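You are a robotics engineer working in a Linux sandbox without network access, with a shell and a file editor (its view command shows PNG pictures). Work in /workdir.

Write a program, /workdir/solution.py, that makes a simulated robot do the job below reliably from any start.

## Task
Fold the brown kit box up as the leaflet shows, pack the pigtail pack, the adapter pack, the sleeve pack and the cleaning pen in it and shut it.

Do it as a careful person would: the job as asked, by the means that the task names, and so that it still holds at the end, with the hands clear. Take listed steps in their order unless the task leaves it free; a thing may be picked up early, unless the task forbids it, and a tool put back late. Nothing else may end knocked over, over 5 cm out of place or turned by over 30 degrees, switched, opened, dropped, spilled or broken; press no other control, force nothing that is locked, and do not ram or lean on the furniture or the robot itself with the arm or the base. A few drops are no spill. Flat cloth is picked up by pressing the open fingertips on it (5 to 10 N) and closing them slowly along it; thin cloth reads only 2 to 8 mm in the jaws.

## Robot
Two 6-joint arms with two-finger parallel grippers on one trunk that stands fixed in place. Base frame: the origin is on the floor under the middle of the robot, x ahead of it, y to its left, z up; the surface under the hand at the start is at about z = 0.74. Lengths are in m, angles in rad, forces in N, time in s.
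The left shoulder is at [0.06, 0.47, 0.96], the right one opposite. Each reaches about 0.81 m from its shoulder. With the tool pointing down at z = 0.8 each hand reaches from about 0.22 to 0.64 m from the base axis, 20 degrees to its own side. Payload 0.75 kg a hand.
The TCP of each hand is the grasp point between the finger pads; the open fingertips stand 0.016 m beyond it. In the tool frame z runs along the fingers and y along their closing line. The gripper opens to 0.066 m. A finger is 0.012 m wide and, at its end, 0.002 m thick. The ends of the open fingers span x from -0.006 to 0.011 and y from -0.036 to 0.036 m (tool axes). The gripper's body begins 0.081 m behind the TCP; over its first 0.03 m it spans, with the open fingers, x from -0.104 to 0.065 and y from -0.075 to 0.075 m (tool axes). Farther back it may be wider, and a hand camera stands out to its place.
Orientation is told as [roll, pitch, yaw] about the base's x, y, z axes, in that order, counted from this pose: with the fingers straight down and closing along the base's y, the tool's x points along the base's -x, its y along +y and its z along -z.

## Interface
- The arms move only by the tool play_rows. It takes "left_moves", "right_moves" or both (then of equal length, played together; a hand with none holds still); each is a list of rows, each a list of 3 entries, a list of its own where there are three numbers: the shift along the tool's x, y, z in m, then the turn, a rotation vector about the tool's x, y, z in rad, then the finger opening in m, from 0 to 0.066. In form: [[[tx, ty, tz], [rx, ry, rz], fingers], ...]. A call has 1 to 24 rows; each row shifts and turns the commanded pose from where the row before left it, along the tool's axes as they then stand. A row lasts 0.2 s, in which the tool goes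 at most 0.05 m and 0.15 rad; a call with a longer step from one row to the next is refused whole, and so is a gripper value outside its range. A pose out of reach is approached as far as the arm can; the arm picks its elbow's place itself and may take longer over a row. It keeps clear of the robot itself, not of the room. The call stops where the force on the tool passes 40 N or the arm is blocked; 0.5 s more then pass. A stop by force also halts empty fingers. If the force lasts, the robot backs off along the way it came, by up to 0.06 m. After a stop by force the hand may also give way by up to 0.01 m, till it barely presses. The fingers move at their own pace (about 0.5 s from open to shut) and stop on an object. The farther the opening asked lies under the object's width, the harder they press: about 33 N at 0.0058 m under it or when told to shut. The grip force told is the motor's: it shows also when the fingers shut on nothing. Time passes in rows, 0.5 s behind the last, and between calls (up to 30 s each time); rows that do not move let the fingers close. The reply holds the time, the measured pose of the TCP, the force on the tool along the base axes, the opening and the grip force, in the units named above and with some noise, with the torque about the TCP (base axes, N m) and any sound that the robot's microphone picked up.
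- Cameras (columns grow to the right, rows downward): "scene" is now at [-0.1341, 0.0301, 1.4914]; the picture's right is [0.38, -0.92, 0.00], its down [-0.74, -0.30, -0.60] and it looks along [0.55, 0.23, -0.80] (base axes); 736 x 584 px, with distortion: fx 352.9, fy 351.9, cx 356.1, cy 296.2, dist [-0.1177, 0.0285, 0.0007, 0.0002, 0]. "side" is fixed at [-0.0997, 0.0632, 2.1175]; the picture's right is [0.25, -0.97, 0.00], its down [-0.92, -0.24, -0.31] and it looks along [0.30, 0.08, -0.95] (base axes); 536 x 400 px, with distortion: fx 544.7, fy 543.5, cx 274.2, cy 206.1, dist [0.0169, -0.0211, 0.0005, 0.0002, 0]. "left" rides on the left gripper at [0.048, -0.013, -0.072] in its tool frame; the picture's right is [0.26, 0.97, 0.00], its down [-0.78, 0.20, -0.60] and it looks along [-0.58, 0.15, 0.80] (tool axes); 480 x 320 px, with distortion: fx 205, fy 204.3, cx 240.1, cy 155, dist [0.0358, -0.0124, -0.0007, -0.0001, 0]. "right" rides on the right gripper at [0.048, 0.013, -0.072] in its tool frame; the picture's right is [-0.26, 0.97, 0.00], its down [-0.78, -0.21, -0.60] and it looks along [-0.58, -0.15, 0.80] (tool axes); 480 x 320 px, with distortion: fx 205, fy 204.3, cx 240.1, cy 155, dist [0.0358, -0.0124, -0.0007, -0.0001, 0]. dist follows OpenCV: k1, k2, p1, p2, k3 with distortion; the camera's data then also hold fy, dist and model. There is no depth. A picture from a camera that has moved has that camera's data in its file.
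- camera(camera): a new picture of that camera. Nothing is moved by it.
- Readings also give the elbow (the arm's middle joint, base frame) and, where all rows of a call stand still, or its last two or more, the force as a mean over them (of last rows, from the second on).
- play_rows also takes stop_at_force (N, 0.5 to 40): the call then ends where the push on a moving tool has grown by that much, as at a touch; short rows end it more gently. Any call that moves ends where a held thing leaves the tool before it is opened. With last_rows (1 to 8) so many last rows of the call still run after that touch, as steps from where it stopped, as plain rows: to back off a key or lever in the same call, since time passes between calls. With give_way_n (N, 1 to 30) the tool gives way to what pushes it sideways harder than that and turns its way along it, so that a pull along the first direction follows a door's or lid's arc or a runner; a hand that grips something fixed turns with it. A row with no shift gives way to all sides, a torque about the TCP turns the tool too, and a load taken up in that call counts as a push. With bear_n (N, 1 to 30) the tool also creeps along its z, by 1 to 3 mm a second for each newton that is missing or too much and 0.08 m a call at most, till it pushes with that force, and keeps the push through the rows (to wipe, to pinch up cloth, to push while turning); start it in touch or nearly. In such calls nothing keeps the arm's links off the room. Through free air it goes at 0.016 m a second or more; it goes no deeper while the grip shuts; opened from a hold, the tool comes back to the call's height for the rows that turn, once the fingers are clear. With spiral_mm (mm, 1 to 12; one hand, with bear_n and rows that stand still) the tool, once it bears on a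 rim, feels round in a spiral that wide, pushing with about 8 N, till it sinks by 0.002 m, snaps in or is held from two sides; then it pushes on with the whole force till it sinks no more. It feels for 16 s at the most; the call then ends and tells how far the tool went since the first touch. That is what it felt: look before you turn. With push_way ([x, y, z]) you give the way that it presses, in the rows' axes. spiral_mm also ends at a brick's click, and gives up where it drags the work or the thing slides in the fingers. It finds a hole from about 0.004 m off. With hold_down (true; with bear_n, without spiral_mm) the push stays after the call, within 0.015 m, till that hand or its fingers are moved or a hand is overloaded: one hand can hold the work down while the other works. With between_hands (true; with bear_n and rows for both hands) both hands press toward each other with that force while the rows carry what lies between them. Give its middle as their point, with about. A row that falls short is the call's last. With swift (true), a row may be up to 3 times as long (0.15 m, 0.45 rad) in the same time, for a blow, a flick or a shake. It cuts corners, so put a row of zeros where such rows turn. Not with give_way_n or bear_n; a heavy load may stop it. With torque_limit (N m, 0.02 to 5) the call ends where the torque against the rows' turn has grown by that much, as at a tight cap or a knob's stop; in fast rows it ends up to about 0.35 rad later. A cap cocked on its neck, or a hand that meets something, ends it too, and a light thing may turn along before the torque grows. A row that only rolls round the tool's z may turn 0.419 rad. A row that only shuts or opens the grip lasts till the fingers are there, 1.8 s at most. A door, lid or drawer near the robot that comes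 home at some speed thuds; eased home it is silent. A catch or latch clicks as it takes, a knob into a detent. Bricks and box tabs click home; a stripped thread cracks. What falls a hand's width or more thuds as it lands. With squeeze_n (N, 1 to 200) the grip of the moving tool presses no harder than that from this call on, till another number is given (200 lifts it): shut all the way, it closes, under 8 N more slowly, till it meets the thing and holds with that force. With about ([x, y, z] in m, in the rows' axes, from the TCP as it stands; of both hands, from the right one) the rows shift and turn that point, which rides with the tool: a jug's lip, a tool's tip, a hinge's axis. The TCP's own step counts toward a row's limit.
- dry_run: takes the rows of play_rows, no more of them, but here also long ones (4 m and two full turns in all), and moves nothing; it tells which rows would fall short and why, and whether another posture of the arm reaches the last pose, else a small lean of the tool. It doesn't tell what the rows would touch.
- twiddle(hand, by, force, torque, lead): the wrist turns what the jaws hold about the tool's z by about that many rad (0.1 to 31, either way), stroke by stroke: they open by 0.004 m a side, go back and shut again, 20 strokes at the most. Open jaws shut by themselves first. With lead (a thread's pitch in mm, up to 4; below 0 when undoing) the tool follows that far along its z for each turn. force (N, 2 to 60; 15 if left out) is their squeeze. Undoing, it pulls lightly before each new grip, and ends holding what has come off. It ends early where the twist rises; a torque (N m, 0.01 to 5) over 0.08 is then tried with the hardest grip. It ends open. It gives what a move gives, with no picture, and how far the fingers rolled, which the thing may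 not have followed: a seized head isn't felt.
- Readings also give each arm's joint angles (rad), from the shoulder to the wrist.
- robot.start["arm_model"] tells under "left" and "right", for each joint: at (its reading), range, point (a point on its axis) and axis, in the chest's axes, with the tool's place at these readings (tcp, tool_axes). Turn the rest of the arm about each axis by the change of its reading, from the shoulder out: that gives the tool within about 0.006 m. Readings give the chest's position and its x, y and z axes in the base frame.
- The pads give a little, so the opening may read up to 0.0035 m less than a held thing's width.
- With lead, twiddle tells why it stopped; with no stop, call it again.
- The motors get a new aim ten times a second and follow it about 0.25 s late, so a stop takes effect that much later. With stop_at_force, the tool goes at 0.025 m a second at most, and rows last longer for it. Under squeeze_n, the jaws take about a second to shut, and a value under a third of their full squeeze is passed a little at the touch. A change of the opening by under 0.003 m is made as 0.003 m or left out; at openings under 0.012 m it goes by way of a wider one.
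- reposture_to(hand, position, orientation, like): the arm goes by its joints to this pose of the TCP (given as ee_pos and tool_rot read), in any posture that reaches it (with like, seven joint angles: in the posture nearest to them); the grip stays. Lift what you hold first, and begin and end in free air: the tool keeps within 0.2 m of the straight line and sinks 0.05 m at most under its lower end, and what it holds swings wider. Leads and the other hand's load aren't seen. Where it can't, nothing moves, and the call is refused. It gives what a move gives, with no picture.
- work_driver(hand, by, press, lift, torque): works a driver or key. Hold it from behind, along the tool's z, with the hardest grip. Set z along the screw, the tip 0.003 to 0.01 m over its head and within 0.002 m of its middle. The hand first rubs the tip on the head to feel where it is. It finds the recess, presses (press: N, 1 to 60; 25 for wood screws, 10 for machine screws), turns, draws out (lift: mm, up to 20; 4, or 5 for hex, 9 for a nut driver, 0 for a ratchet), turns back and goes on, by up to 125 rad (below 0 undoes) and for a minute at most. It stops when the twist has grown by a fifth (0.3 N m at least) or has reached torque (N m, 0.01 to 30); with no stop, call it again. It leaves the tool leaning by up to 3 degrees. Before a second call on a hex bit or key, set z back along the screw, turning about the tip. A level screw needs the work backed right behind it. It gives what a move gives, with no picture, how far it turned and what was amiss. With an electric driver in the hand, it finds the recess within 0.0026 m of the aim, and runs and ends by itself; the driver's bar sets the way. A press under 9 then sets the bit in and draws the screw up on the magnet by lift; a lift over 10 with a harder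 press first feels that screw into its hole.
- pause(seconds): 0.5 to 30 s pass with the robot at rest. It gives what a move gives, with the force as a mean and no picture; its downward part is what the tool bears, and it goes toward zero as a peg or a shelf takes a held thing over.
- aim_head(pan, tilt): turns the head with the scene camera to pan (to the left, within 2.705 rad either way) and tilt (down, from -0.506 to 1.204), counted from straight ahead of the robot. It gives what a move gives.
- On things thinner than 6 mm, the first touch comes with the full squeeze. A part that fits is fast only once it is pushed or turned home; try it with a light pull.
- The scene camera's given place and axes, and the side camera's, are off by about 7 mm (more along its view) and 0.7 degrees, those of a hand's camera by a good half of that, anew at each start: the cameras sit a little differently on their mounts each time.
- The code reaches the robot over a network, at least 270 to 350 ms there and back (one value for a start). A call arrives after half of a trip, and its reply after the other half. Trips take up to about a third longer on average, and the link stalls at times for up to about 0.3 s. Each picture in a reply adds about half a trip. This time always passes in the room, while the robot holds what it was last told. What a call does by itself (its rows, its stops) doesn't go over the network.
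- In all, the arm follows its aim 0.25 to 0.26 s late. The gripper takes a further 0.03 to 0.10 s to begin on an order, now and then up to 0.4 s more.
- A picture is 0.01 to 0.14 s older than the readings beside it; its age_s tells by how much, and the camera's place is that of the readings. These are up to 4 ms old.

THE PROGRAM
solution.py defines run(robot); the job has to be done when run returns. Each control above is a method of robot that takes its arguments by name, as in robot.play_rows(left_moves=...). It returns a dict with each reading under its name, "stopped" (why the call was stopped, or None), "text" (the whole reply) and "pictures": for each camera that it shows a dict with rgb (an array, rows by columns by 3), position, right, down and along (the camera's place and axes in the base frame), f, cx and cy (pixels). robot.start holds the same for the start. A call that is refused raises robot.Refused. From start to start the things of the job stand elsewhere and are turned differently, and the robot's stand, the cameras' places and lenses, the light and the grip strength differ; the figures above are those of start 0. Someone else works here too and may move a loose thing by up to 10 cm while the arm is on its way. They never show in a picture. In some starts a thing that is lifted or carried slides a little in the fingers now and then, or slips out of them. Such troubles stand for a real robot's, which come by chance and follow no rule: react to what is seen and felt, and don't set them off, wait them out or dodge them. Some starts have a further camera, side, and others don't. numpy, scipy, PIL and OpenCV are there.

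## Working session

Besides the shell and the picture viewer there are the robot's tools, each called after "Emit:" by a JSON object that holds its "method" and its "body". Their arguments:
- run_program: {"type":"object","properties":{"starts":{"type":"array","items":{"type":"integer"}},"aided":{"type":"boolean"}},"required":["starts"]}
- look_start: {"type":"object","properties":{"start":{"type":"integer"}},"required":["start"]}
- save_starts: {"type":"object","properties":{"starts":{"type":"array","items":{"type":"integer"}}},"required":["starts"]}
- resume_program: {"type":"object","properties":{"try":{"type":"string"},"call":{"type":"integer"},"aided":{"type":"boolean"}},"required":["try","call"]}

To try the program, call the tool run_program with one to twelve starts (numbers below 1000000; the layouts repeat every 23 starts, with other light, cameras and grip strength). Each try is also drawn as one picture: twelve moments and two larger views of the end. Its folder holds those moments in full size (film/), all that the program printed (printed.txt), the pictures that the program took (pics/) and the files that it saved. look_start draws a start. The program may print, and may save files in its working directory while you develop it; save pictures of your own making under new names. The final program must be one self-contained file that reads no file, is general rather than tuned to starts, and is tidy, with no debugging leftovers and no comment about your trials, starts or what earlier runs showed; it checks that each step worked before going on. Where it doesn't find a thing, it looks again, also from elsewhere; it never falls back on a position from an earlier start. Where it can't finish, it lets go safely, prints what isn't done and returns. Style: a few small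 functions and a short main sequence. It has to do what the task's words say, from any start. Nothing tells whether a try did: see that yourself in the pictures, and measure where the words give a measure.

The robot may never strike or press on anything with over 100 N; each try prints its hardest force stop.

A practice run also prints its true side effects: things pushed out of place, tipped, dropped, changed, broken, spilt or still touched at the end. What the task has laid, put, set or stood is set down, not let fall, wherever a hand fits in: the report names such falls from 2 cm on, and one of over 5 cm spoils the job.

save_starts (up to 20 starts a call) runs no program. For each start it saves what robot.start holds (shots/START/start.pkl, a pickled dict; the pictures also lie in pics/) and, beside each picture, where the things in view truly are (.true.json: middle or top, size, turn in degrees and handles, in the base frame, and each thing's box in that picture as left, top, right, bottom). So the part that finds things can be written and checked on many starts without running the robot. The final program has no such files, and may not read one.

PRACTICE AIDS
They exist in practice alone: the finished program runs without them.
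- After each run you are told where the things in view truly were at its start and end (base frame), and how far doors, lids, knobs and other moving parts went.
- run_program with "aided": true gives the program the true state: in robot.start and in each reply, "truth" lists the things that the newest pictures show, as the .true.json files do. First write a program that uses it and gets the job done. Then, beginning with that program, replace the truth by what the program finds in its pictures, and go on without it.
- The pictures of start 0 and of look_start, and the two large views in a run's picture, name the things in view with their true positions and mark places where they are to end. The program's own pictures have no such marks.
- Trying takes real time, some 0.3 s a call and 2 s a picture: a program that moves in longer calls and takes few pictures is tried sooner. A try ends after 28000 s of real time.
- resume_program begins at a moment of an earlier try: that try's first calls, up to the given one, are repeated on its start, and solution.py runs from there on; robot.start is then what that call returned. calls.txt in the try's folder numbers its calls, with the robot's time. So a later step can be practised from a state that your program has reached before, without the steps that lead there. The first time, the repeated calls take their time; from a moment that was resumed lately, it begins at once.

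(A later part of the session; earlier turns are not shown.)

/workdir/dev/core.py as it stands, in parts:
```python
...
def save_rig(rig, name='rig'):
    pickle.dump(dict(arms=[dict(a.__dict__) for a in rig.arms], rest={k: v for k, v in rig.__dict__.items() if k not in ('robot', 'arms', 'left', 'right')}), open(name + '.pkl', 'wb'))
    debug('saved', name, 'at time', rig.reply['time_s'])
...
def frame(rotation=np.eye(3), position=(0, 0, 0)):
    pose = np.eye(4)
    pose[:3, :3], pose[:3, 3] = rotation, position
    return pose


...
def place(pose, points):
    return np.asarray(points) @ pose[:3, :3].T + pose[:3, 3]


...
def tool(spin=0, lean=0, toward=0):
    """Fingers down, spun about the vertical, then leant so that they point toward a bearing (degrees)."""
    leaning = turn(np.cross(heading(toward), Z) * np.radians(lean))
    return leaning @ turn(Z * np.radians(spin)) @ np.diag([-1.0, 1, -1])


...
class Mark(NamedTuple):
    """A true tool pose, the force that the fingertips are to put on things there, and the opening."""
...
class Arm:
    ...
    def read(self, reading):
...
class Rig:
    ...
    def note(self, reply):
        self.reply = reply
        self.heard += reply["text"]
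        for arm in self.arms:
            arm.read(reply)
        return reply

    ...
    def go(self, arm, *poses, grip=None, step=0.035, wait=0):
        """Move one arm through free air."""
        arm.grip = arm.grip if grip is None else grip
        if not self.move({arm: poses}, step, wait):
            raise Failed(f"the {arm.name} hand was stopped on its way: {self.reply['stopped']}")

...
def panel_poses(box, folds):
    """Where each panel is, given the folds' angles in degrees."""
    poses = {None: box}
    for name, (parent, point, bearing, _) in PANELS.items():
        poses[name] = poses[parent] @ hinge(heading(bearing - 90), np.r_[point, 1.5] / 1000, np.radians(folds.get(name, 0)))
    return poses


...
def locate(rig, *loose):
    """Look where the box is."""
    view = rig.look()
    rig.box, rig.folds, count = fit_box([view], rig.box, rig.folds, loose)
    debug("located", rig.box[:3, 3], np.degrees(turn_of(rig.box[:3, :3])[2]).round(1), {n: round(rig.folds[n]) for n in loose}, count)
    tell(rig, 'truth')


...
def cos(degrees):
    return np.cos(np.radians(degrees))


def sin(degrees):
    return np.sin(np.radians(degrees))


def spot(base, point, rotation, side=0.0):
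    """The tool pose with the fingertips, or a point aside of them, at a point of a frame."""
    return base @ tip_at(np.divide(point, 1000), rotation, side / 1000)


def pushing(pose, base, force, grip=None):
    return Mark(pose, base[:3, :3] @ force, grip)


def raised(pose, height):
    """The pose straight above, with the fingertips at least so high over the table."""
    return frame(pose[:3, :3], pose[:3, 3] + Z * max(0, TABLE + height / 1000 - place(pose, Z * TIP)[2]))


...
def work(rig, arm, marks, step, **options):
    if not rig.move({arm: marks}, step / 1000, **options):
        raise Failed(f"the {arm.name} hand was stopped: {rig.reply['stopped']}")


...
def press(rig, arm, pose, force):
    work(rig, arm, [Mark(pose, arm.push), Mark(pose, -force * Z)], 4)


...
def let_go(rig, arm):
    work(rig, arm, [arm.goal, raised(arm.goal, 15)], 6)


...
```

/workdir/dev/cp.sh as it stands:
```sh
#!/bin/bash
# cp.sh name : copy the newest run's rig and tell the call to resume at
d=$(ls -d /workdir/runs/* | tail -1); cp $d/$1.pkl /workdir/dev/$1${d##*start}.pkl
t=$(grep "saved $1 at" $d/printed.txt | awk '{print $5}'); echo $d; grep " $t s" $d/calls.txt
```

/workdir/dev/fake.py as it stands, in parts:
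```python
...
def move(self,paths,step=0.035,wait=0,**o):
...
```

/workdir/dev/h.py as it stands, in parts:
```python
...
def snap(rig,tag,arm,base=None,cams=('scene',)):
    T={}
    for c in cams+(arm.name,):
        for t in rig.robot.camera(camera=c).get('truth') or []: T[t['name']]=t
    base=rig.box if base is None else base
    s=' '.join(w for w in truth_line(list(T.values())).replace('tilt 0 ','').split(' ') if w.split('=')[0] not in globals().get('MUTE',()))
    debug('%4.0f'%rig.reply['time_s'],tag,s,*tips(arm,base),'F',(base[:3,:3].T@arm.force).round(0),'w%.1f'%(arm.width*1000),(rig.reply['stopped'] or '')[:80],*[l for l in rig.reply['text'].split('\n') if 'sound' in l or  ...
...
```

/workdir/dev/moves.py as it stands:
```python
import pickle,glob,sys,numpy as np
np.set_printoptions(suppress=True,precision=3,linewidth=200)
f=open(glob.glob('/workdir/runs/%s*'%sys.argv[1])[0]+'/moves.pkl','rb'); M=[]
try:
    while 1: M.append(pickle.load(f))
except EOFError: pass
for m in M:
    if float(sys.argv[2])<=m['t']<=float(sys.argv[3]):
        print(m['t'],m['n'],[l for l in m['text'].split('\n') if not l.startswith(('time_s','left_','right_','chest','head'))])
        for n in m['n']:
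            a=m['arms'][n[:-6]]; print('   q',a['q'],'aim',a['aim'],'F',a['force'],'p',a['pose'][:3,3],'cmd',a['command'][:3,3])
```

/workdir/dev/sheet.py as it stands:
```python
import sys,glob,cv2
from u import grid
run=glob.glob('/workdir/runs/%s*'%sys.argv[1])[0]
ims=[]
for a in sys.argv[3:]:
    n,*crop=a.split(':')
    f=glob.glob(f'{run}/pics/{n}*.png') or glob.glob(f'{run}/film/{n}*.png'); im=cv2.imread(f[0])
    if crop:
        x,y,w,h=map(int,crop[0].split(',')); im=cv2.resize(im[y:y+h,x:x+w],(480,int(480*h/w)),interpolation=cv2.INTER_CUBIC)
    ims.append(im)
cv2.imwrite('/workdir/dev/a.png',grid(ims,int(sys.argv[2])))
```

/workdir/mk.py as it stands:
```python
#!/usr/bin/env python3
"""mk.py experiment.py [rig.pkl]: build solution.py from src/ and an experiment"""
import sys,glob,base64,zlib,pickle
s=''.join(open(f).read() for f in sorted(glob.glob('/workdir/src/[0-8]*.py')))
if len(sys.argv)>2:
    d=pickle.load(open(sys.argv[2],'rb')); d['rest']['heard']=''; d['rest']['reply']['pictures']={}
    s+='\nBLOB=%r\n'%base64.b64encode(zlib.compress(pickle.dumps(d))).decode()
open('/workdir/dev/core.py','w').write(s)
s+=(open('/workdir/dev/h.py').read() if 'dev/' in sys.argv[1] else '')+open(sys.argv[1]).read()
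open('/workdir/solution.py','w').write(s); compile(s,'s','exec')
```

Emit:
{"method": "resume_program", "body": {"try": "068_start7", "call": 493, "aided": true}}

```text
start 7: the program ran to its end; ended at 965 s after 68 calls; force stops 0; side effects: kit box lid is still touched; picture: runs/075_start7/film.png
truly, at the start (base frame, m): brown kit box middle [0.398, 0.134, 0.741], turned 4.0 degrees; pigtail pack middle [0.546, -0.128, 0.75], turned 83.0 degrees; brown kit box inside top [0.398, 0.136, 0.743], turned 4.0 degrees; adapter pack middle [0.391, -0.226, 0.751], turned 18.0 degrees; sleeve pack middle [0.463, -0.126, 0.749], turned 102.0 degrees; cleaning pen middle [0.318, -0.105, 0.749], turned -67.0 degrees; brown kit box left side middle [0.28, 0.125, 0.741], turned to 0.0 degrees (shut 90.0, open 0.0); brown kit box inner wall middle [0.411, -0.043, 0.741], turned to -0.0 degrees (shut 90.0, open 0.0); brown kit box left back ear middle [0.271, 0.242, 0.741], turned to 0.0 degrees (shut 90.0, open 0.0); brown kit box back wall middle [0.389, 0.252, 0.741], turned to -0.0 degrees (shut 90.0, open 0.0); brown kit box left front ear middle [0.289, 0.008, 0.741], turned to -0.0 degrees (shut 90.0, open 0.0); brown kit box wall top middle [0.409, -0.013, 0.741], turned to -0.0 degrees (shut 90.0, open 0.0); brown kit box front wall middle [0.407, 0.016, 0.741], turned to -0.0 degrees (shut 90.0, open 0.0); brown kit box right side middle [0.515, 0.143, 0.741], turned to 0.0 degrees (shut 90.0, open 0.0); brown kit box right back ear middle [0.506, 0.261, 0.741], turned to 0.0 degrees (shut 90.0, open 0.0); brown kit box left lid wing middle [0.272, 0.36, 0.741], turned to 0.0 degrees (shut 90.0, open 0.0)
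truly, at the end (base frame, m): brown kit box middle [0.371, -0.116, 0.741], turned 2.0 degrees; pigtail pack middle [0.327, -0.142, 0.753], turned 88.0 degrees; brown kit box inside top [0.371, -0.114, 0.743], turned 2.0 degrees; adapter pack middle [0.331, -0.074, 0.754], turned 87.0 degrees; sleeve pack middle [0.408, -0.142, 0.752], turned 89.0 degrees; cleaning pen middle [0.377, -0.092, 0.752], turned -91.0 degrees; brown kit box lid middle [0.371, -0.099, 0.839], turned to 59.0 degrees (shut 90.0, open 0.0); brown kit box lid flap middle [0.373, -0.195, 0.878], turned to 41.7 degrees (shut 90.0, open 0.0); brown kit box left lid wing middle [0.287, -0.115, 0.823], turned to 98.7 degrees (shut 90.0, open 0.0); brown kit box wall top middle [0.373, -0.204, 0.794], turned to 94.0 degrees (shut 90.0, open 0.0); brown kit box front wall middle [0.373, -0.207, 0.768], turned to 89.5 degrees (shut 90.0, open 0.0); brown kit box inner wall middle [0.373, -0.2, 0.768], turned to 85.2 degrees (shut 90.0, open 0.0); brown kit box right lid wing middle [0.455, -0.11, 0.823], turned to 98.5 degrees (shut 90.0, open 0.0); brown kit box left side middle [0.279, -0.118, 0.768], turned to 89.7 degrees (shut 90.0, open 0.0); brown kit box right side middle [0.463, -0.113, 0.768], turned to 89.7 degrees (shut 90.0, open 0.0); brown kit box back wall middle [0.368, -0.024, 0.768], turned to 90.5 degrees (shut 90.0, open 0.0)
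truly, parts that move: brown kit box left side turns from 90 (shut) to 0 (open) degrees: 0 at the start, 0 to 89.7 on the way, 89.7 at the end; brown kit box inner wall turns from 90 (shut) to 0 (open) degrees: -0 at the start, -0 to 85.9 on the way, 85.2 at the end; brown kit box left back ear turns from 90 (shut) to 0 (open) degrees: 0 at the start, 0 to 92 on the way, 91.8 at the end; brown kit box back wall turns from 90 (shut) to 0 (open) degrees: -0 at the start, -0 to 90.5 on the way, 90.5 at the end; brown kit box left front ear turns from 90 (shut) to 0 (open) degrees: -0 at the start, -0 to 89.7 on the way, 89.7 at the end; brown kit box wall top turns from 90 (shut) to 0 (open) degrees: -0 at the start, -0 to 94 on the way, 94 at the end; brown kit box front wall turns from 90 (shut) to 0 (open) degrees: -0 at the start, -0 to 90.5 on the way, 89.5 at the end; brown kit box right side turns from 90 (shut) to 0 (open) degrees: 0 at the start, 0 to 89.7 on the way, 89.7 at the end
located [ 0.3534 -0.1104  0.74  ] 8.3 {} 158
  853 truth box [0.349, -0.109, 0.742] yaw 8.0 tilt 0 | Lw=99 Fl=53 Rw=54 LBe=92 RBe=92 Ls=90 Rs=90 IW=86 
located [ 0.3573 -0.1096  0.74  ] 7.3 {} 164
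  856 truth box [0.353, -0.109, 0.742] yaw 7.0 tilt 0 | Lw=99 Fl=53 LBe=92 Rw=54 RBe=92 Ls=90 Rs=90 IW=86 
 870 folded box [0.354, -0.109, 0.742] yaw 7.0 | Lw=99 Rw=172 Fl=53 [-29.5  -2.3   8.7] [-93.2  -2.   16.7] F [-3.  8. 27.] w64.2 
located [ 0.3582 -0.1103  0.74  ] 7.0 {} 233
  887 truth box [0.355, -0.109, 0.741] yaw 7.0 tilt 0 | WT=93 FW=90 IW=86 Ls=90 Rs=90 LBe=92 RBe=92 Lw=99 
 892 R box [0.355, -0.109, 0.741] yaw 7.0 | Lw=99 [  0.1 -87.1  54.9] [  0.1 -87.1  54.9] F [-5. -2. 24.] w0.0 
slid [array([-7.7, -5.2,  3.1])] [array([-16.3,   6.6,  23.9])]
located [ 0.3723 -0.1132  0.74  ] -0.0 {} 214
  909 truth box [0.367, -0.113, 0.741] yaw 1.0 tilt 0 | WT=93 FW=90 IW=86 Ls=90 Rs=90 LBe=92 RBe=92 Lw=99 
located [ 0.3723 -0.1131  0.74  ] -0.2 {} 232
  909 truth box [0.367, -0.113, 0.741] yaw 1.0 tilt 0 | WT=93 FW=90 IW=86 Ls=90 Rs=90 LBe=92 RBe=92 Lw=99 
 921 pinched box [0.368, -0.113, 0.741] yaw 1.0 | Lw=100 Fl=53 [-87.9 241.8  20.6] [-85.6 241.8  20.2] F [ 1. -1.  3.] w2.3 
 933 open box [0.368, -0.112, 0.741] yaw 1.0 | Lw=99 Lid=-1 Fl=53 BW=15 [-99.5 225.7  75.4] [-69.6 227.8  70.6] F [ 5. -7. -3.] w30.4 
 941 behind box [0.368, -0.112, 0.741] yaw 1.0 | Fl=53 Lid=-1 Rw=99 Lw=99 [  0.9 370.7  18.6] [  0.9 370.7  18.6] F [-4.  0.  3.] w0.0 
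saved raised at time 940.8
 944 under box [0.368, -0.112, 0.741] yaw 1.0 | Fl=53 Lid=-1 Rw=99 Lw=99 BW=15 [ -2.1 299.4  20.7] [ -2.1 299.4  20.7] F [-3.  2.  4.] w0.0 
 950 60 box [0.368, -0.112, 0.742] yaw 1.0 | Fl=53 Lid=8 Lw=99 Rw=99 BW=54 [ -5.2 193.9 168. ] [ -5.2 193.9 168. ] F [ 2.  1. -4.] w0.0 
 957 140 box [0.371, -0.116, 0.741] yaw 2.0 | Lid=58 Fl=33 Lw=99 Rw=99 BW=82 [ -0.2 -11.5 145.3] [ -0.2 -11.5 145.3] F [-6. 14.  4.] w0.0 
 964 ajar box [0.371, -0.116, 0.741] yaw 2.0 | Lid=59 Fl=42 Lw=99 Rw=98 BW=90 [ -4.6 -29.2 124.4] [ -4.6 -29.2 124.4] F [-6. 10.  2.] w0.0 
saved ajar at time 963.7
```

```bash
cd /workdir && dev/cp.sh ajar; dev/cp.sh raised; ls runs/075_start7/pics | tail -12 | tr '\n' ' '; n=$(ls runs/075_start7/pics/*.png | tail -5 | xargs -n1 basename | cut -c1-3); set -- $n; python3 dev/sheet.py 075 2 $1:300,200,270,180 $3:300,200,270,180 $4 $5
```

```text
/workdir/runs/075_start7
558 963.7 s play_rows
/workdir/runs/075_start7
544 940.8 s play_rows
621_left.json 621_left.png 624_scene.json 624_scene.png 625_left.json 625_left.png 628_scene.json 628_scene.png 629_right.json 629_right.png 630_left.json 630_left.png 
```

View /workdir/dev/a.png

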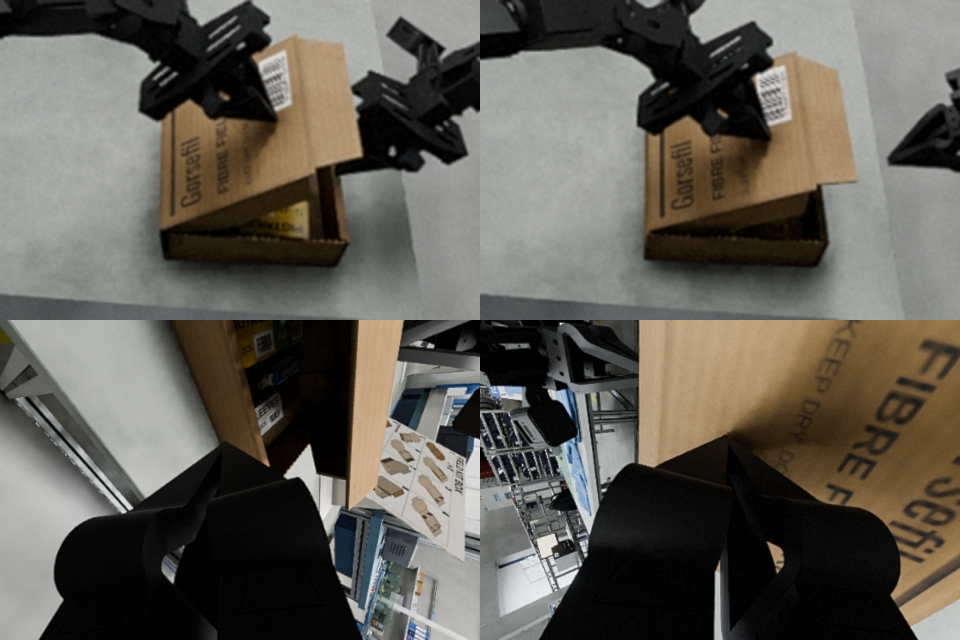

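```bash
cd /workdir && cat > dev/e37.py <<'E'
MUTE=('LBe','RBe','LFe','RFe','Ls','Rs','FW','WT','IW','Lw','Rw')
def on_panel(name,point,back,lid,flap=0):
    return 1000*place(panel_poses(np.eye(4),{'back wall':back,'lid':lid,'flap':flap})[name],np.divide(point,1000))
def trial(rig,L,R):
    C=('scene','left','right')
    rig.folds.update({'back wall':90,'lid':59,'flap':42}); locate(rig,'lid','flap')
    def push(lid,f=1.5,gap=2):
        return pushing(spot(rig.box,on_panel('lid',(0,280,-gap),90,lid),tool(0,45,-90)),rig.box,f*np.array([0,-cos(lid),-sin(lid)]))
    def tuck(back,lid,flap,f,gap=2,r=30):
        return pushing(spot(rig.box,on_panel('flap',(0,318.3+r,-gap),back,lid,flap),tool(0,50,90)),rig.box,(0,f,-1))
    work(rig,L,[push(68)],8)
    work(rig,R,[spot(rig.box,(0,-160,130),tool(0,50,90)),tuck(90,68,45,0,20)],15)
    work(rig,R,[tuck(90,69,55,0)],6,wait=1); snap(rig,'on flap',R,cams=C)
    back=tool(90,35,-90)
    work(rig,L,[L.goal,push(68,0,30)],8); snap(rig,'L off',R,cams=C)
    rig.go(L,spot(rig.box,(0,125,110),back),spot(rig.box,(0,118,45),back),grip=.06)
    work(rig,L,[spot(rig.box,(0,100,42),back)],6,wait=1); snap(rig,'behind',L,cams=C)
    save_rig(rig,'backed')
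    for lid,flap,f in((70,70,1.5),(71,88,2.5),(73,104,3.5),(77,104,3.5),(81,100,3)):
        rig.move({R:[tuck(90,lid,flap,f,r=30 if lid<80 else 20)],L:[pushing(L.goal,rig.box,(0,-f,0))]},.004,wait=1); snap(rig,str((lid,flap)),R,cams=C)
    work(rig,L,[L.goal,spot(rig.box,(0,115,45),back),spot(rig.box,(0,115,110),back)],10); snap(rig,'L off',R,cams=C)
    rig.go(L,push(78,0,25),grip=0)
    work(rig,L,[push(81),push(84,3)],5,wait=1); snap(rig,'84',L,cams=C)
    work(rig,R,[R.goal,spot(rig.box,(0,-110,75),tool(0,50,90)),spot(rig.box,(0,-200,100),tool(-90,55,90))],10); snap(rig,'R off',L,cams=C)
    save_rig(rig,'tucked')
    work(rig,L,[push(90,3)],5,wait=1); snap(rig,'90',L,cams=C)
    work(rig,L,[push(90,7)],5,wait=1); snap(rig,'90',L,cams=C)
    for h in (70,110):
        work(rig,L,[L.goal,raised(L.goal,h)],5,wait=1); snap(rig,'off',L,cams=C)
    rig.note(rig.robot.pause(seconds=10)); snap(rig,'later',L,cams=C)
E
./mk.py dev/e37.py dev/ajar7.pkl; dev/fake.py
```

```text
Traceback (most recent call last):
  File "/workdir/dev/fake.py", line 40, in <module>
    G['run'](Robot()); print('ok, about %d s'%(rows[0]*.2))
    ~~~~~~~~^^^^^^^^^
  File "solution.py", line 1201, in run
    try: trial(rig,*rig.arms)
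         ~~~~~^^^^^^^^^^^^^^^
  File "solution.py", line 1248, in trial
    rig.note(rig.robot.pause(seconds=10)); snap(rig,'later',L,cams=C)
    ~~~~~~~~^^^^^^^^^^^^^^^^^^^^^^^^^^^^^
  File "solution.py", line 289, in note
    self.heard += reply["text"]
                  ~~~~~^^^^^^^^
KeyError: 'text'
```

Emit:
{"method": "resume_program", "body": {"try": "075_start7", "call": 558, "aided": true}}

```text
start 7: the program ran to its end; ended at 1013 s after 53 calls; force stops 1, the hardest at 40 N; side effects: kit box lid is still touched; kit box flap is still touched; picture: runs/076_start7/film.png
truly, at the start (base frame, m): brown kit box middle [0.398, 0.134, 0.741], turned 4.0 degrees; pigtail pack middle [0.546, -0.128, 0.75], turned 83.0 degrees; brown kit box inside top [0.398, 0.136, 0.743], turned 4.0 degrees; adapter pack middle [0.391, -0.226, 0.751], turned 18.0 degrees; sleeve pack middle [0.463, -0.126, 0.749], turned 102.0 degrees; cleaning pen middle [0.318, -0.105, 0.749], turned -67.0 degrees; brown kit box left side middle [0.28, 0.125, 0.741], turned to 0.0 degrees (shut 90.0, open 0.0); brown kit box inner wall middle [0.411, -0.043, 0.741], turned to -0.0 degrees (shut 90.0, open 0.0); brown kit box left back ear middle [0.271, 0.242, 0.741], turned to 0.0 degrees (shut 90.0, open 0.0); brown kit box back wall middle [0.389, 0.252, 0.741], turned to -0.0 degrees (shut 90.0, open 0.0); brown kit box left front ear middle [0.289, 0.008, 0.741], turned to -0.0 degrees (shut 90.0, open 0.0); brown kit box wall top middle [0.409, -0.013, 0.741], turned to -0.0 degrees (shut 90.0, open 0.0); brown kit box front wall middle [0.407, 0.016, 0.741], turned to -0.0 degrees (shut 90.0, open 0.0); brown kit box right side middle [0.515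, 0.143, 0.741], turned to 0.0 degrees (shut 90.0, open 0.0); brown kit box right back ear middle [0.506, 0.261, 0.741], turned to 0.0 degrees (shut 90.0, open 0.0); brown kit box left lid wing middle [0.272, 0.36, 0.741], turned to 0.0 degrees (shut 90.0, open 0.0)
truly, at the end (base frame, m): brown kit box middle [0.393, -0.163, 0.741], turned 0.0 degrees; pigtail pack middle [0.347, -0.183, 0.753], turned 86.0 degrees; brown kit box inside top [0.393, -0.161, 0.743], turned 0.0 degrees; adapter pack middle [0.354, -0.115, 0.754], turned 85.0 degrees; sleeve pack middle [0.429, -0.186, 0.752], turned 88.0 degrees; cleaning pen middle [0.399, -0.134, 0.752], turned -92.0 degrees; brown kit box lid middle [0.393, -0.131, 0.849], turned to 58.5 degrees (shut 90.0, open 0.0); brown kit box wall top middle [0.393, -0.252, 0.794], turned to 94.0 degrees (shut 90.0, open 0.0); brown kit box inner wall middle [0.393, -0.248, 0.768], turned to 85.2 degrees (shut 90.0, open 0.0); brown kit box front wall middle [0.393, -0.255, 0.768], turned to 89.5 degrees (shut 90.0, open 0.0); brown kit box right lid wing middle [0.478, -0.147, 0.835], turned to 95.7 degrees (shut 90.0, open 0.0); brown kit box lid flap middle [0.393, -0.218, 0.896], turned to 61.5 degrees (shut 90.0, open 0.0); brown kit box left lid wing middle [0.308, -0.147, 0.835], turned to 96.0 degrees (shut 90.0, open 0.0); brown kit box left side middle [0.301, -0.163, 0.768], turned to 89.7 degrees (shut 90.0, open 0.0); brown kit box back wall middle [0.393, -0.068, 0.768], turned to 82.0 degrees (shut 90.0, open 0.0); brown kit box right side middle [0.484, -0.163, 0.768], turned to 89.7 degrees (shut 90.0, open 0.0)
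truly, parts that move: brown kit box left side turns from 90 (shut) to 0 (open) degrees: 0 at the start, 0 to 89.7 on the way, 89.7 at the end; brown kit box inner wall turns from 90 (shut) to 0 (open) degrees: -0 at the start, -0 to 85.9 on the way, 85.2 at the end; brown kit box left back ear turns from 90 (shut) to 0 (open) degrees: 0 at the start, 0 to 92 on the way, 91.7 at the end; brown kit box back wall turns from 90 (shut) to 0 (open) degrees: -0 at the start, -0 to 90.5 on the way, 82 at the end; brown kit box left front ear turns from 90 (shut) to 0 (open) degrees: -0 at the start, -0 to -0 on the way, -0 at the end; brown kit box wall top turns from 90 (shut) to 0 (open) degrees: -0 at the start, -0 to 94 on the way, 94 at the end; brown kit box front wall turns from 90 (shut) to 0 (open) degrees: -0 at the start, -0 to 90.5 on the way, 89.5 at the end; brown kit box right side turns from 90 (shut) to 0 (open) degrees: 0 at the start, 0 to 89.7 on the way, 89.7 at the end
located [ 0.3841 -0.1159  0.74  ] 2.2 {'lid': 61, 'flap': 44} 139
  964 truth box [0.371, -0.116, 0.741] yaw 2.0 tilt 0 | Lid=59 Fl=42 Lw=99 WT=94 FW=90 IW=85 Rw=98 Ls=90 Rs=90 BW=90 LBe=92 
 970 on flap box [0.371, -0.116, 0.741] yaw 2.0 | Fl=52 Lid=68 BW=90 [  1.1 -95.2 102.1] [  1.1 -95.2 102.1] F [-0. -0.  2.] w0.0 
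 974 L off box [0.371, -0.116, 0.741] yaw 2.0 | Fl=52 Lid=69 BW=90 [  1.1 -95.1 101.5] [  1.1 -95.1 101.5] F [ 1. -1.  3.] w0.0 
 982 behind box [0.371, -0.118, 0.741] yaw 2.0 | Fl=57 BW=90 Lid=68 [ 29.9 100.   41.5] [-29.9  99.9  41.3] F [-4.  8.  2.] w59.8 
saved backed at time 981.6
 985 (70, 70) box [0.371, -0.121, 0.741] yaw 2.0 | Fl=80 BW=90 Lid=68 [ -0.2 -90.6  93.3] [ -0.2 -90.6  93.3] F [-4. -3.  3.] w0.0 
 988 (71, 88) box [0.371, -0.144, 0.742] yaw 1.0 | BW=70 Lid=42 Fl=54 [ -5.5 -75.2  84.6] [ -5.5 -75.2  84.6] F [-4. -1.  2.] w0.0 
 992 (73, 104) box [0.371, -0.147, 0.741] yaw 1.0 | BW=69 Lid=42 [ -7.6 -66.1  77. ] [ -7.6 -66.1  77. ] F [-3. -1.  2.] w0.0 
 996 (77, 104) box [0.371, -0.148, 0.741] yaw 0.0 | BW=68 Lid=42 [ -7.7 -65.8  64.4] [ -7.7 -65.8  64.4] F [-4. -1.  3.] w0.0 
 999 (81, 100) box [0.371, -0.149, 0.741] yaw 1.0 | BW=68 Lid=42 [ -3.6 -69.1  63.1] [ -3.6 -69.1  63.1] F [2. 1. 2.] w0.0 
1003 L off box [0.371, -0.149, 0.741] yaw 1.0 | Lid=38 Fl=54 BW=47 [ -4.2 -69.3  62.4] [ -4.2 -69.3  62.4] F [2. 0. 2.] w0.0 
FAILED the left hand was stopped: stopped in row 5 (left hand): the force on the tool passed its limit at 40 N (the readings are from after the stop); the commanded pose is now the measured one
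```

```bash
cd /workdir && cat > dev/e38.py <<'E'
MUTE=('LBe','RBe','LFe','RFe','Ls','Rs','FW','WT','IW','Lw','Rw')
def on_panel(name,point,back,lid,flap=0):
    return 1000*place(panel_poses(np.eye(4),{'back wall':back,'lid':lid,'flap':flap})[name],np.divide(point,1000))
def trial(rig,L,R):
    C=('scene','left','right')
    let_go(rig,R); rot=tool(0,50,90)
    work(rig,R,[raised(R.goal,70),spot(rig.box,(0,-88,68),rot)],8); press(rig,R,spot(rig.box,(0,-88,57),rot),15); snap(rig,'R',R)
    def push(t,f=1.5,gap=2):
        back=min(.88*t,90); d=np.interp(t,(60,110),(145,105))
        p=on_panel('lid',(0,144.5+d,-gap-24*np.tan(np.radians(max(0,60-t)))),back,t-back)
        return pushing(spot(rig.box,p,tool(0,np.interp(t,(30,70,130,160),(52,60,58,50)),-90)),rig.box,f*np.array([0,-sin(t),cos(t)]))
    work(rig,L,[spot(rig.box,(0,305,20),tool(0,52,-90))]+[push(t) for t in (25,35,45,60,70,80,90,100,110,120,130,140)],12,wait=1); snap(rig,'140',L,cams=C)
    work(rig,R,[R.goal,spot(rig.box,(0,-105,66),rot),spot(rig.box,(0,-160,90),rot)],8)
    work(rig,L,[push(150),push(157)],10,wait=1); snap(rig,'157',L,cams=C)
    def straddle(lid,flap,up=0,r=30):
        p,q=on_panel('lid',(0,292,-1-up),90,lid),on_panel('flap',(0,318.3+r,-1-up),90,lid,flap)
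        w=np.linalg.norm(p-q); lean=np.degrees(np.arctan2((p-q)[2],(p-q)[1]))
        return Mark(spot(rig.box,(p+q)/2,tool(0,lean,90)),grip=w/1000)
    rig.go(R,spot(rig.box,(0,-160,150),tool(0,25,90)),frame(position=(0,-.01,.03))@straddle(68,55).pose,grip=straddle(68,55).grip)
    work(rig,R,[straddle(69,55)],6,wait=1); snap(rig,'on flap',R,cams=C)
    back=tool(90,35,-90)
    work(rig,L,[push(157,0),push(157,0,25)],8); snap(rig,'L off',R,cams=C)
    rig.go(L,spot(rig.box,(0,125,110),back),spot(rig.box,(0,118,45),back),grip=.06)
    work(rig,L,[spot(rig.box,(0,100,42),back)],6,wait=1); snap(rig,'behind',L,cams=C)
    save_rig(rig,'backed')
    for lid,flap in((70,72),(71,90),(72,108),(76,108),(80,104)):
        work(rig,R,[straddle(lid,flap,r=30 if lid<80 else 22)],4,wait=1); snap(rig,str((lid,flap)),R,cams=C)
    def down(lid,lean,w,f=2): return pushing(spot(rig.box,on_panel('lid',(0,292,-1),90,lid),tool(0,lean,90),w/2),rig.box,(0,0,-f),w/1000)
    for m in (down(81,25,42),down(84,10,42),down(87,0,40),down(90,0,36),down(90,0,36,8)):
        work(rig,R,[m],4,wait=1); snap(rig,'down',R,cams=C)
    save_rig(rig,'tucked')
    for h in (70,110):
        work(rig,R,[R.goal,raised(R.goal,h)],5,wait=1); snap(rig,'off',R,cams=C)
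    work(rig,L,[L.goal,spot(rig.box,(0,125,45),back),spot(rig.box,(0,125,110),back)],10); snap(rig,'L off',R,cams=C)
    rig.robot.pause(seconds=10); snap(rig,'later',L,cams=C)
E
./mk.py dev/e38.py dev/raised7.pkl; dev/fake.py
```

```text
GAP 0.017 ['left'] go:316<trial:1241
ok, about 57 s
```

Emit:
{"method": "resume_program", "body": {"try": "075_start7", "call": 544, "aided": true}}

```text
start 7: the program ran to its end; ended at 1049 s after 104 calls; force stops 0; side effects: none; picture: runs/077_start7/film.png
truly, at the start (base frame, m): brown kit box middle [0.398, 0.134, 0.741], turned 4.0 degrees; pigtail pack middle [0.546, -0.128, 0.75], turned 83.0 degrees; brown kit box inside top [0.398, 0.136, 0.743], turned 4.0 degrees; adapter pack middle [0.391, -0.226, 0.751], turned 18.0 degrees; sleeve pack middle [0.463, -0.126, 0.749], turned 102.0 degrees; cleaning pen middle [0.318, -0.105, 0.749], turned -67.0 degrees; brown kit box left side middle [0.28, 0.125, 0.741], turned to 0.0 degrees (shut 90.0, open 0.0); brown kit box inner wall middle [0.411, -0.043, 0.741], turned to -0.0 degrees (shut 90.0, open 0.0); brown kit box left back ear middle [0.271, 0.242, 0.741], turned to 0.0 degrees (shut 90.0, open 0.0); brown kit box back wall middle [0.389, 0.252, 0.741], turned to -0.0 degrees (shut 90.0, open 0.0); brown kit box left front ear middle [0.289, 0.008, 0.741], turned to -0.0 degrees (shut 90.0, open 0.0); brown kit box wall top middle [0.409, -0.013, 0.741], turned to -0.0 degrees (shut 90.0, open 0.0); brown kit box front wall middle [0.407, 0.016, 0.741], turned to -0.0 degrees (shut 90.0, open 0.0); brown kit box right side middle [0.515, 0.143, 0.741], turned to 0.0 degrees (shut 90.0, open 0.0); brown kit box right back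 ear middle [0.506, 0.261, 0.741], turned to 0.0 degrees (shut 90.0, open 0.0); brown kit box left lid wing middle [0.272, 0.36, 0.741], turned to 0.0 degrees (shut 90.0, open 0.0)
truly, at the end (base frame, m): brown kit box middle [0.367, -0.281, 0.741], turned 0.0 degrees; pigtail pack middle [0.344, -0.297, 0.753], turned 101.0 degrees; brown kit box inside top [0.367, -0.28, 0.743], turned 0.0 degrees; adapter pack middle [0.333, -0.223, 0.754], turned 94.0 degrees; sleeve pack middle [0.416, -0.252, 0.752], turned 93.0 degrees; cleaning pen middle [0.378, -0.234, 0.752], turned -90.0 degrees; brown kit box lid middle [0.367, -0.113, 0.855], turned to 23.5 degrees (shut 90.0, open 0.0); brown kit box right lid wing middle [0.451, -0.13, 0.867], turned to 98.5 degrees (shut 90.0, open 0.0); brown kit box left lid wing middle [0.283, -0.13, 0.867], turned to 98.7 degrees (shut 90.0, open 0.0); brown kit box back wall middle [0.367, -0.17, 0.759], turned to 41.3 degrees (shut 90.0, open 0.0); brown kit box lid flap middle [0.367, -0.09, 0.95], turned to 64.2 degrees (shut 90.0, open 0.0); brown kit box right back ear middle [0.43, -0.194, 0.768], turned to 91.3 degrees (shut 90.0, open 0.0); brown kit box left back ear middle [0.305, -0.192, 0.768], turned to 87.1 degrees (shut 90.0, open 0.0); brown kit box right side middle [0.459, -0.281, 0.768], turned to 89.8 degrees (shut 90.0, open 0.0); brown kit box left side middle [0.276, -0.282, 0.768], turned to 89.7 degrees (shut 90.0, open 0.0); brown kit box wall top middle [0.368, -0.37, 0.794], turned to 94.0 degrees (shut 90.0, open 0.0)
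truly, parts that move: brown kit box left side turns from 90 (shut) to 0 (open) degrees: 0 at the start, 0 to 89.8 on the way, 89.7 at the end; brown kit box inner wall turns from 90 (shut) to 0 (open) degrees: -0 at the start, -0 to 85.9 on the way, 85.3 at the end; brown kit box left back ear turns from 90 (shut) to 0 (open) degrees: 0 at the start, 0 to 92 on the way, 87.1 at the end; brown kit box back wall turns from 90 (shut) to 0 (open) degrees: -0 at the start, -0 to 90.5 on the way, 41.3 at the end; brown kit box left front ear turns from 90 (shut) to 0 (open) degrees: -0 at the start, -0 to -0 on the way, -0 at the end; brown kit box wall top turns from 90 (shut) to 0 (open) degrees: -0 at the start, -0 to 94.2 on the way, 94 at the end; brown kit box front wall turns from 90 (shut) to 0 (open) degrees: -0 at the start, -0 to 90.5 on the way, 89.5 at the end; brown kit box right side turns from 90 (shut) to 0 (open) degrees: 0 at the start, 0 to 89.8 on the way, 89.8 at the end
.112, 0.741] yaw 1.0 | Lid=50 Fl=53 BW=90 [ -1.1  10.3 122.7] [ -1.1  10.3 122.7] F [-5.  9.  3.] w0.0 
 967 157 box [0.365, -0.196, 0.759] yaw 2.0 tilt 11 | Lid=42 BW=90 Fl=53 [-1.5 -8.4 96.8] [-1.5 -8.4 96.8] F [-5.  9.  4.] w0.0 
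 973 on flap box [0.366, -0.26, 0.741] yaw 0.0 | Lid=30 BW=49 Fl=112 [  2.5 -95.2 103.3] [  2.5 -43.8 111.2] F [ 1. -1.  7.] w52.0 
 976 L off box [0.365, -0.26, 0.741] yaw 0.0 | Lid=36 Fl=109 BW=44 [  1.8 -95.  101.6] [  1.9 -43.6 109.4] F [-0. -1.  4.] w52.0 
 984 behind box [0.367, -0.281, 0.741] yaw 0.0 | Lid=29 BW=42 Fl=110 [27.8 96.4 41.9] [-32.5  96.6  42. ] F [-5.  6.  3.] w60.3 
saved backed at time 984.0
 987 (70, 72) box [0.367, -0.281, 0.741] yaw 0.0 | Lid=32 BW=42 Fl=104 [  0.8 -88.9  93. ] [  0.9 -42.6 108.9] F [ 6.  4. -1.] w48.9 
 991 (71, 90) box [0.367, -0.281, 0.741] yaw 0.0 | Lid=24 BW=41 Fl=64 [  0.9 -82.6  84.9] [  0.9 -45.3 106.1] F [1. 0. 3.] w42.9 
 995 (72, 108) box [0.367, -0.281, 0.741] yaw 0.0 | Lid=24 BW=41 Fl=64 [  0.9 -73.5  77.7] [  1.2 -45.5 101.7] F [-0.  1.  2.] w36.9 
 998 (76, 108) box [0.367, -0.281, 0.741] yaw 0.0 | BW=41 Lid=24 Fl=64 [  1.  -74.3  65.9] [  1.2 -48.   91.8] F [1. 1. 3.] w36.9 
1002 (80, 104) box [0.367, -0.281, 0.741] yaw 0.0 | BW=41 Lid=24 Fl=64 [  2.4 -77.1  62.8] [  2.5 -49.8  83.1] F [-1. -0. -4.] w34.1 
1006 down box [0.367, -0.281, 0.741] yaw 0.0 | BW=41 Lid=24 Fl=64 [  0.2 -88.8  61.2] [  0.1 -50.   79.4] F [ 3.  2. -3.] w42.9 
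1010 down box [0.367, -0.281, 0.741] yaw 0.0 | BW=41 Lid=24 Fl=64 [  0.7 -94.9  62.1] [  0.6 -52.6  69.4] F [-4. -4.  1.] w42.9 
1014 down box [0.367, -0.281, 0.741] yaw 0.0 | BW=41 Lid=24 Fl=64 [  0.3 -93.4  61.4] [  0.3 -53.4  61.3] F [-5. -4.  1.] w40.0 
1017 down box [0.367, -0.281, 0.741] yaw 0.0 | BW=41 Lid=24 Fl=64 [  1.  -89.7  54.4] [  0.9 -52.8  54.4] F [-4. -4.  3.] w36.9 
1020 down box [0.367, -0.281, 0.741] yaw 0.0 | BW=41 Lid=24 Fl=64 [ -2.5 -91.7  49.5] [ -2.5 -54.8  49.3] F [1. 1. 2.] w36.9 
saved tucked at time 1020.1
1024 off box [0.367, -0.281, 0.741] yaw 0.0 | BW=41 Lid=24 Fl=64 [  0.7 -88.8  70. ] [  0.6 -51.9  70.1] F [-0.  0. -5.] w36.9 
1029 off box [0.367, -0.281, 0.741] yaw 0.0 | Lid=24 BW=41 Fl=64 [  0.6 -89.3 109.8] [  0.6 -52.4 109.9] F [ 1.  0. -5.] w36.9 
1034 L off box [0.367, -0.281, 0.741] yaw 0.0 | Lid=24 BW=41 Fl=64 [  1.2 -88.9 111.3] [  1.3 -52.  111.4] F [ 1.  1. -3.] w36.9 
1034 later box [0.367, -0.281, 0.741] yaw 0.0 | Lid=24 BW=41 Fl=64 [ 29.  123.4 110. ] [-31.3 123.4 109.8] F [ 0. -1. -6.] w60.3
```

```bash
cd /workdir && python3 - <<'E'
s=open('dev/e38.py').read()
s=s.replace("rot=tool(0,50,90)","rot=tool(0,58,90)").replace("d=np.interp(t,(60,110),(145,105))","d=145")
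s=s.replace("p=on_panel('lid',(0,144.5+d,","p=on_panel('lid',(-30,144.5+d,")
s=s.replace("(0,305,20)","(-30,305,20)").replace("120,130,140)],12,wait=1); snap(rig,'140',L,cams=C)","120,130,140,148,154)],12,wait=1); snap(rig,'154',L,cams=C)")
s=s.replace("spot(rig.box,(0,-105,66),rot),spot(rig.box,(0,-160,90),rot)","spot(rig.box,(0,-105,62),rot),spot(rig.box,(0,-160,80),rot)")
s=s.replace("[push(150),push(157)]","[push(158)]").replace("snap(rig,'157',L,cams=C)","snap(rig,'158',L,cams=C); save_rig(rig,'ajar')").replace("push(157","push(158")
s=s.replace("(0,292,-1-up)","(25,292,-1-up)").replace("(0,318.3+r,-1-up)","(25,318.3+r,-1-up)").replace("(0,292,-1)","(25,292,-1)")
s=s.replace("(0,125,","(20,125,").replace("(0,118,45)","(20,118,45)").replace("(0,100,42)","(20,102,42)").replace("(0,-160,150)","(25,-160,150)")
open('dev/e38.py','w').write(s)
E
./mk.py dev/e38.py dev/raised7.pkl; dev/fake.py
```

```text
GAP 0.014 ['right'] work:875<trial:1238
GAP 0.014 ['left'] work:875<trial:1240
GAP 0.007 ['left'] go:316<trial:1241
ok, about 59 s
```

```bash
cd /workdir && sed -i 's/rig.go(L,spot(rig.box,(20,125,110),back)/rig.go(L,frame(position=(0,.09,0))@L.goal,spot(rig.box,(20,125,110),back)/; s/(-30,144.5+d/(-35,144.5+d/' dev/e38.py && ./mk.py dev/e38.py dev/raised7.pkl; dev/fake.py
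```

```text
GAP 0.017 ['right'] work:875<trial:1238
GAP 0.017 ['left'] work:875<trial:1240
ok, about 59 s
```

Emit:
{"method": "resume_program", "body": {"try": "075_start7", "call": 544, "aided": true}}

```text
start 7: the program ran to its end; ended at 1051 s after 105 calls; force stops 0; side effects: none; picture: runs/078_start7/film.png
truly, at the start (base frame, m): brown kit box middle [0.398, 0.134, 0.741], turned 4.0 degrees; pigtail pack middle [0.546, -0.128, 0.75], turned 83.0 degrees; brown kit box inside top [0.398, 0.136, 0.743], turned 4.0 degrees; adapter pack middle [0.391, -0.226, 0.751], turned 18.0 degrees; sleeve pack middle [0.463, -0.126, 0.749], turned 102.0 degrees; cleaning pen middle [0.318, -0.105, 0.749], turned -67.0 degrees; brown kit box left side middle [0.28, 0.125, 0.741], turned to 0.0 degrees (shut 90.0, open 0.0); brown kit box inner wall middle [0.411, -0.043, 0.741], turned to -0.0 degrees (shut 90.0, open 0.0); brown kit box left back ear middle [0.271, 0.242, 0.741], turned to 0.0 degrees (shut 90.0, open 0.0); brown kit box back wall middle [0.389, 0.252, 0.741], turned to -0.0 degrees (shut 90.0, open 0.0); brown kit box left front ear middle [0.289, 0.008, 0.741], turned to -0.0 degrees (shut 90.0, open 0.0); brown kit box wall top middle [0.409, -0.013, 0.741], turned to -0.0 degrees (shut 90.0, open 0.0); brown kit box front wall middle [0.407, 0.016, 0.741], turned to -0.0 degrees (shut 90.0, open 0.0); brown kit box right side middle [0.515, 0.143, 0.741], turned to 0.0 degrees (shut 90.0, open 0.0); brown kit box right back ear middle [0.506, 0.261, 0.741], turned to 0.0 degrees (shut 90.0, open 0.0); brown kit box left lid wing middle [0.272, 0.36, 0.741], turned to 0.0 degrees (shut 90.0, open 0.0)
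truly, at the end (base frame, m): brown kit box middle [0.446, -0.263, 0.741], turned 24.0 degrees; pigtail pack middle [0.43, -0.318, 0.753], turned 115.0 degrees; brown kit box inside top [0.446, -0.261, 0.743], turned 24.0 degrees; adapter pack middle [0.385, -0.228, 0.754], turned 112.0 degrees; sleeve pack middle [0.464, -0.228, 0.752], turned 102.0 degrees; cleaning pen middle [0.431, -0.217, 0.752], turned -69.0 degrees; brown kit box lid middle [0.377, -0.109, 0.852], turned to 31.5 degrees (shut 90.0, open 0.0); brown kit box left lid wing middle [0.308, -0.159, 0.863], turned to 98.7 degrees (shut 90.0, open 0.0); brown kit box left back ear middle [0.353, -0.207, 0.768], turned to 88.1 degrees (shut 90.0, open 0.0); brown kit box right lid wing middle [0.461, -0.09, 0.863], turned to 98.5 degrees (shut 90.0, open 0.0); brown kit box back wall middle [0.4, -0.159, 0.757], turned to 35.6 degrees (shut 90.0, open 0.0); brown kit box lid flap middle [0.369, -0.091, 0.949], turned to 62.9 degrees (shut 90.0, open 0.0); brown kit box right back ear middle [0.467, -0.157, 0.768], turned to 91.3 degrees (shut 90.0, open 0.0); brown kit box left side middle [0.363, -0.3, 0.768], turned to 89.7 degrees (shut 90.0, open 0.0); brown kit box right side middle [0.53, -0.225, 0.768], turned to 89.7 degrees (shut 90.0, open 0.0); brown kit box wall top middle [0.482, -0.343, 0.794], turned to 90.9 degrees (shut 90.0, open 0.0)
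truly, parts that move: brown kit box left side turns from 90 (shut) to 0 (open) degrees: 0 at the start, 0 to 89.7 on the way, 89.7 at the end; brown kit box inner wall turns from 90 (shut) to 0 (open) degrees: -0 at the start, -0 to 88.3 on the way, 88.3 at the end; brown kit box left back ear turns from 90 (shut) to 0 (open) degrees: 0 at the start, 0 to 91.9 on the way, 88.1 at the end; brown kit box back wall turns from 90 (shut) to 0 (open) degrees: -0 at the start, -0 to 87.9 on the way, 35.6 at the end; brown kit box left front ear turns from 90 (shut) to 0 (open) degrees: -0 at the start, -0 to 90 on the way, 89.6 at the end; brown kit box wall top turns from 90 (shut) to 0 (open) degrees: -0 at the start, -0 to 94 on the way, 90.9 at the end; brown kit box front wall turns from 90 (shut) to 0 (open) degrees: -0 at the start, -0 to 90.5 on the way, 89.5 at the end; brown kit box right side turns from 90 (shut) to 0 (open) degrees: 0 at the start, 0 to 89.7 on the way, 89.7 at the end
37.3 -40.1 119.4] F [-5.  8.  2.] w0.0 
 969 158 box [0.366, -0.191, 0.753] yaw 2.0 tilt 7 | Lid=59 Fl=53 BW=88 [-39.5 -44.9 110.1] [-39.5 -44.9 110.1] F [-6.  9.  4.] w0.0 
saved ajar at time 968.6
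 975 on flap box [0.451, -0.286, 0.741] yaw 22.0 | Lid=30 Fl=102 BW=38 [  32.5 -101.8  102.9] [ 33.2 -50.8 110.3] F [ 2. -4.  6.] w51.5 
 978 L off box [0.449, -0.281, 0.742] yaw 22.0 tilt 1 | Lid=26 Fl=108 BW=42 [  30.7 -100.3  101.9] [ 31.5 -49.1 109.4] F [ 2. -4.  4.] w51.7 
 986 behind box [0.446, -0.263, 0.741] yaw 24.0 | Lid=35 BW=36 Fl=104 [49.3 97.9 42.7] [-11.   97.9  42.3] F [-5.  5.  2.] w60.3 
saved backed at time 986.3
 990 (70, 72) box [0.446, -0.263, 0.741] yaw 24.0 | Lid=32 BW=36 Fl=63 [ 25.7 -90.3  90.9] [ 25.9 -44.  106.7] F [ 8.  5. -2.] w48.9 
 994 (71, 90) box [0.446, -0.263, 0.741] yaw 24.0 | Lid=32 BW=36 Fl=63 [ 26.  -82.2  84.6] [ 26.  -44.9 106. ] F [2. 1. 2.] w42.9 
 998 (72, 108) box [0.446, -0.263, 0.741] yaw 24.0 | Lid=32 BW=36 Fl=63 [ 24.6 -74.1  76.4] [ 24.8 -46.1 100.4] F [-0.  0.  3.] w36.9 
1001 (76, 108) box [0.446, -0.263, 0.741] yaw 24.0 | BW=36 Lid=32 Fl=63 [ 26.6 -75.4  65.3] [ 26.7 -49.2  91.3] F [1. 1. 2.] w36.9 
1004 (80, 104) box [0.446, -0.263, 0.741] yaw 24.0 | BW=36 Lid=32 Fl=63 [ 26.4 -77.   63. ] [ 26.3 -49.8  83.2] F [-1. -1. -4.] w33.8 
1009 down box [0.446, -0.263, 0.741] yaw 24.0 | BW=36 Lid=32 Fl=63 [ 24.5 -90.5  60.4] [ 24.3 -51.6  78.5] F [ 0. -0. -5.] w42.9 
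1012 down box [0.446, -0.263, 0.741] yaw 24.0 | BW=36 Lid=32 Fl=63 [ 23.9 -95.2  61.7] [ 23.8 -53.   69.3] F [-6. -4.  0.] w42.9 
1016 down box [0.446, -0.263, 0.741] yaw 24.0 | BW=36 Lid=32 Fl=63 [ 24.3 -93.   61.7] [ 24.3 -53.2  61.8] F [-5. -6.  0.] w39.8 
1019 down box [0.446, -0.263, 0.741] yaw 24.0 | BW=36 Lid=32 Fl=63 [ 24.9 -90.3  54. ] [ 24.9 -53.4  54. ] F [-4. -3.  2.] w36.9 
1022 down box [0.446, -0.263, 0.741] yaw 24.0 | BW=36 Lid=32 Fl=63 [ 21.9 -92.   47.7] [ 21.8 -55.1  47.2] F [-0. -0.  2.] w36.9 
saved tucked at time 1022.5
1026 off box [0.446, -0.263, 0.741] yaw 24.0 | BW=36 Lid=32 Fl=63 [ 24.8 -88.9  69.6] [ 24.7 -52.   69.7] F [-0. -0. -4.] w36.9 
1031 off box [0.446, -0.263, 0.741] yaw 24.0 | Lid=32 BW=36 Fl=63 [ 25.3 -89.3 109.1] [ 25.1 -52.4 109.2] F [ 0.  1. -4.] w36.9 
1036 L off box [0.446, -0.263, 0.741] yaw 24.0 | Lid=32 BW=36 Fl=63 [ 25.8 -89.  110.8] [ 25.7 -52.1 110.9] F [ 1.  1. -4.] w36.9 
1036 later box [0.446, -0.263, 0.741] yaw 24.0 | Lid=32 BW=36 Fl=63 [ 48.4 121.2 109.8] [-11.9 121.5 109.5] F [ 1. -1. -6.] w60.3
```

```bash
cd /workdir && head -3 runs/078_start7/printed.txt; head -3 runs/077_start7/printed.txt; ls runs/078_start7/pics/*.png | head -12 | xargs -n1 basename | tr '\n' ' '; n=$(ls runs/078_start7/pics/*scene.png | head -3 | xargs -n1 basename | cut -c1-3); set -- $n; python3 dev/sheet.py 078 3 $1:270,200,330,220 $2:270,200,330,220 $3:270,200,330,220; python3 dev/moves.py 078 955 969
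```

```text
 947 R box [0.368, -0.112, 0.741] yaw 1.0 | Fl=53 Lid=-1 [  0.1 -84.4  54.4] [  0.1 -84.4  54.4] F [-2. -2. 30.] w0.0 
 962 154 box [0.368, -0.112, 0.741] yaw 1.0 | Fl=53 Lid=63 [-37.3 -40.1 119.4] [-37.3 -40.1 119.4] F [-5.  8.  2.] w0.0 
 969 158 box [0.366, -0.191, 0.753] yaw 2.0 tilt 7 | Lid=59 Fl=53 BW=88 [-39.5 -44.9 110.1] [-39.5 -44.9 110.1] F [-6.  9.  4.] w0.0 
 947 R box [0.368, -0.112, 0.741] yaw 1.0 | Fl=53 Lid=-1 [  0.9 -85.   54.2] [  0.9 -85.   54.2] F [ 0.  1. 26.] w0.0 
 959 140 box [0.368, -0.112, 0.741] yaw 1.0 | Lid=50 Fl=53 BW=90 [ -1.1  10.3 122.7] [ -1.1  10.3 122.7] F [-5.  9.  3.] w0.0 
 967 157 box [0.365, -0.196, 0.759] yaw 2.0 tilt 11 | Lid=42 BW=90 Fl=53 [-1.5 -8.4 96.8] [-1.5 -8.4 96.8] F [-5.  9.  4.] w0.0 
621_scene.png 622_right.png 626_scene.png 627_left.png 628_right.png 629_left.png 632_scene.png 633_left.png 634_right.png 635_left.png 638_scene.png 639_left.png 959.5 {'left_moves': 24} ["left joints allow a turn about the tool's z of: [2.967, -2.967]"]
   q [1.017 0.69  1.376 1.137 0.525 0.013] aim [ 1.007  0.684  1.383  1.147  0.535 -0.001] F [-4.7  8.6  1.9] p [ 0.334 -0.113  0.904] cmd [ 0.314 -0.116  0.891]
961.5 {'left_moves': 6} ["left joints allow a turn about the tool's z of: [3.316, -2.793]"]
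   q [1.054 0.825 1.194 0.892 0.532 0.265] aim [1.046 0.818 1.203 0.905 0.538 0.252] F [-4.8  8.5  2.5] p [ 0.335 -0.14   0.87 ] cmd [ 0.315 -0.141  0.856]
967.4 {'right_moves': 16} ["right joints allow a turn about the tool's z of: [4.189, -1.92]"]
   q [ 0.025  0.46   2.24   1.413  1.112 -1.139] aim [ 0.015  0.446  2.244  1.402  1.11  -1.13 ] F [ 5.9  1.5 -7.3] p [ 0.371 -0.284  0.826] cmd [ 0.381 -0.29   0.845]
968.6 {'left_moves': 2} ["left joints allow a turn about the tool's z of: [3.316, -2.618]"]
   q [1.063 0.855 1.158 0.849 0.538 0.309] aim [1.053 0.849 1.165 0.856 0.543 0.302] F [-6.   8.8  3.9] p [ 0.333 -0.145  0.861] cmd [ 0.315 -0.145  0.847]
```

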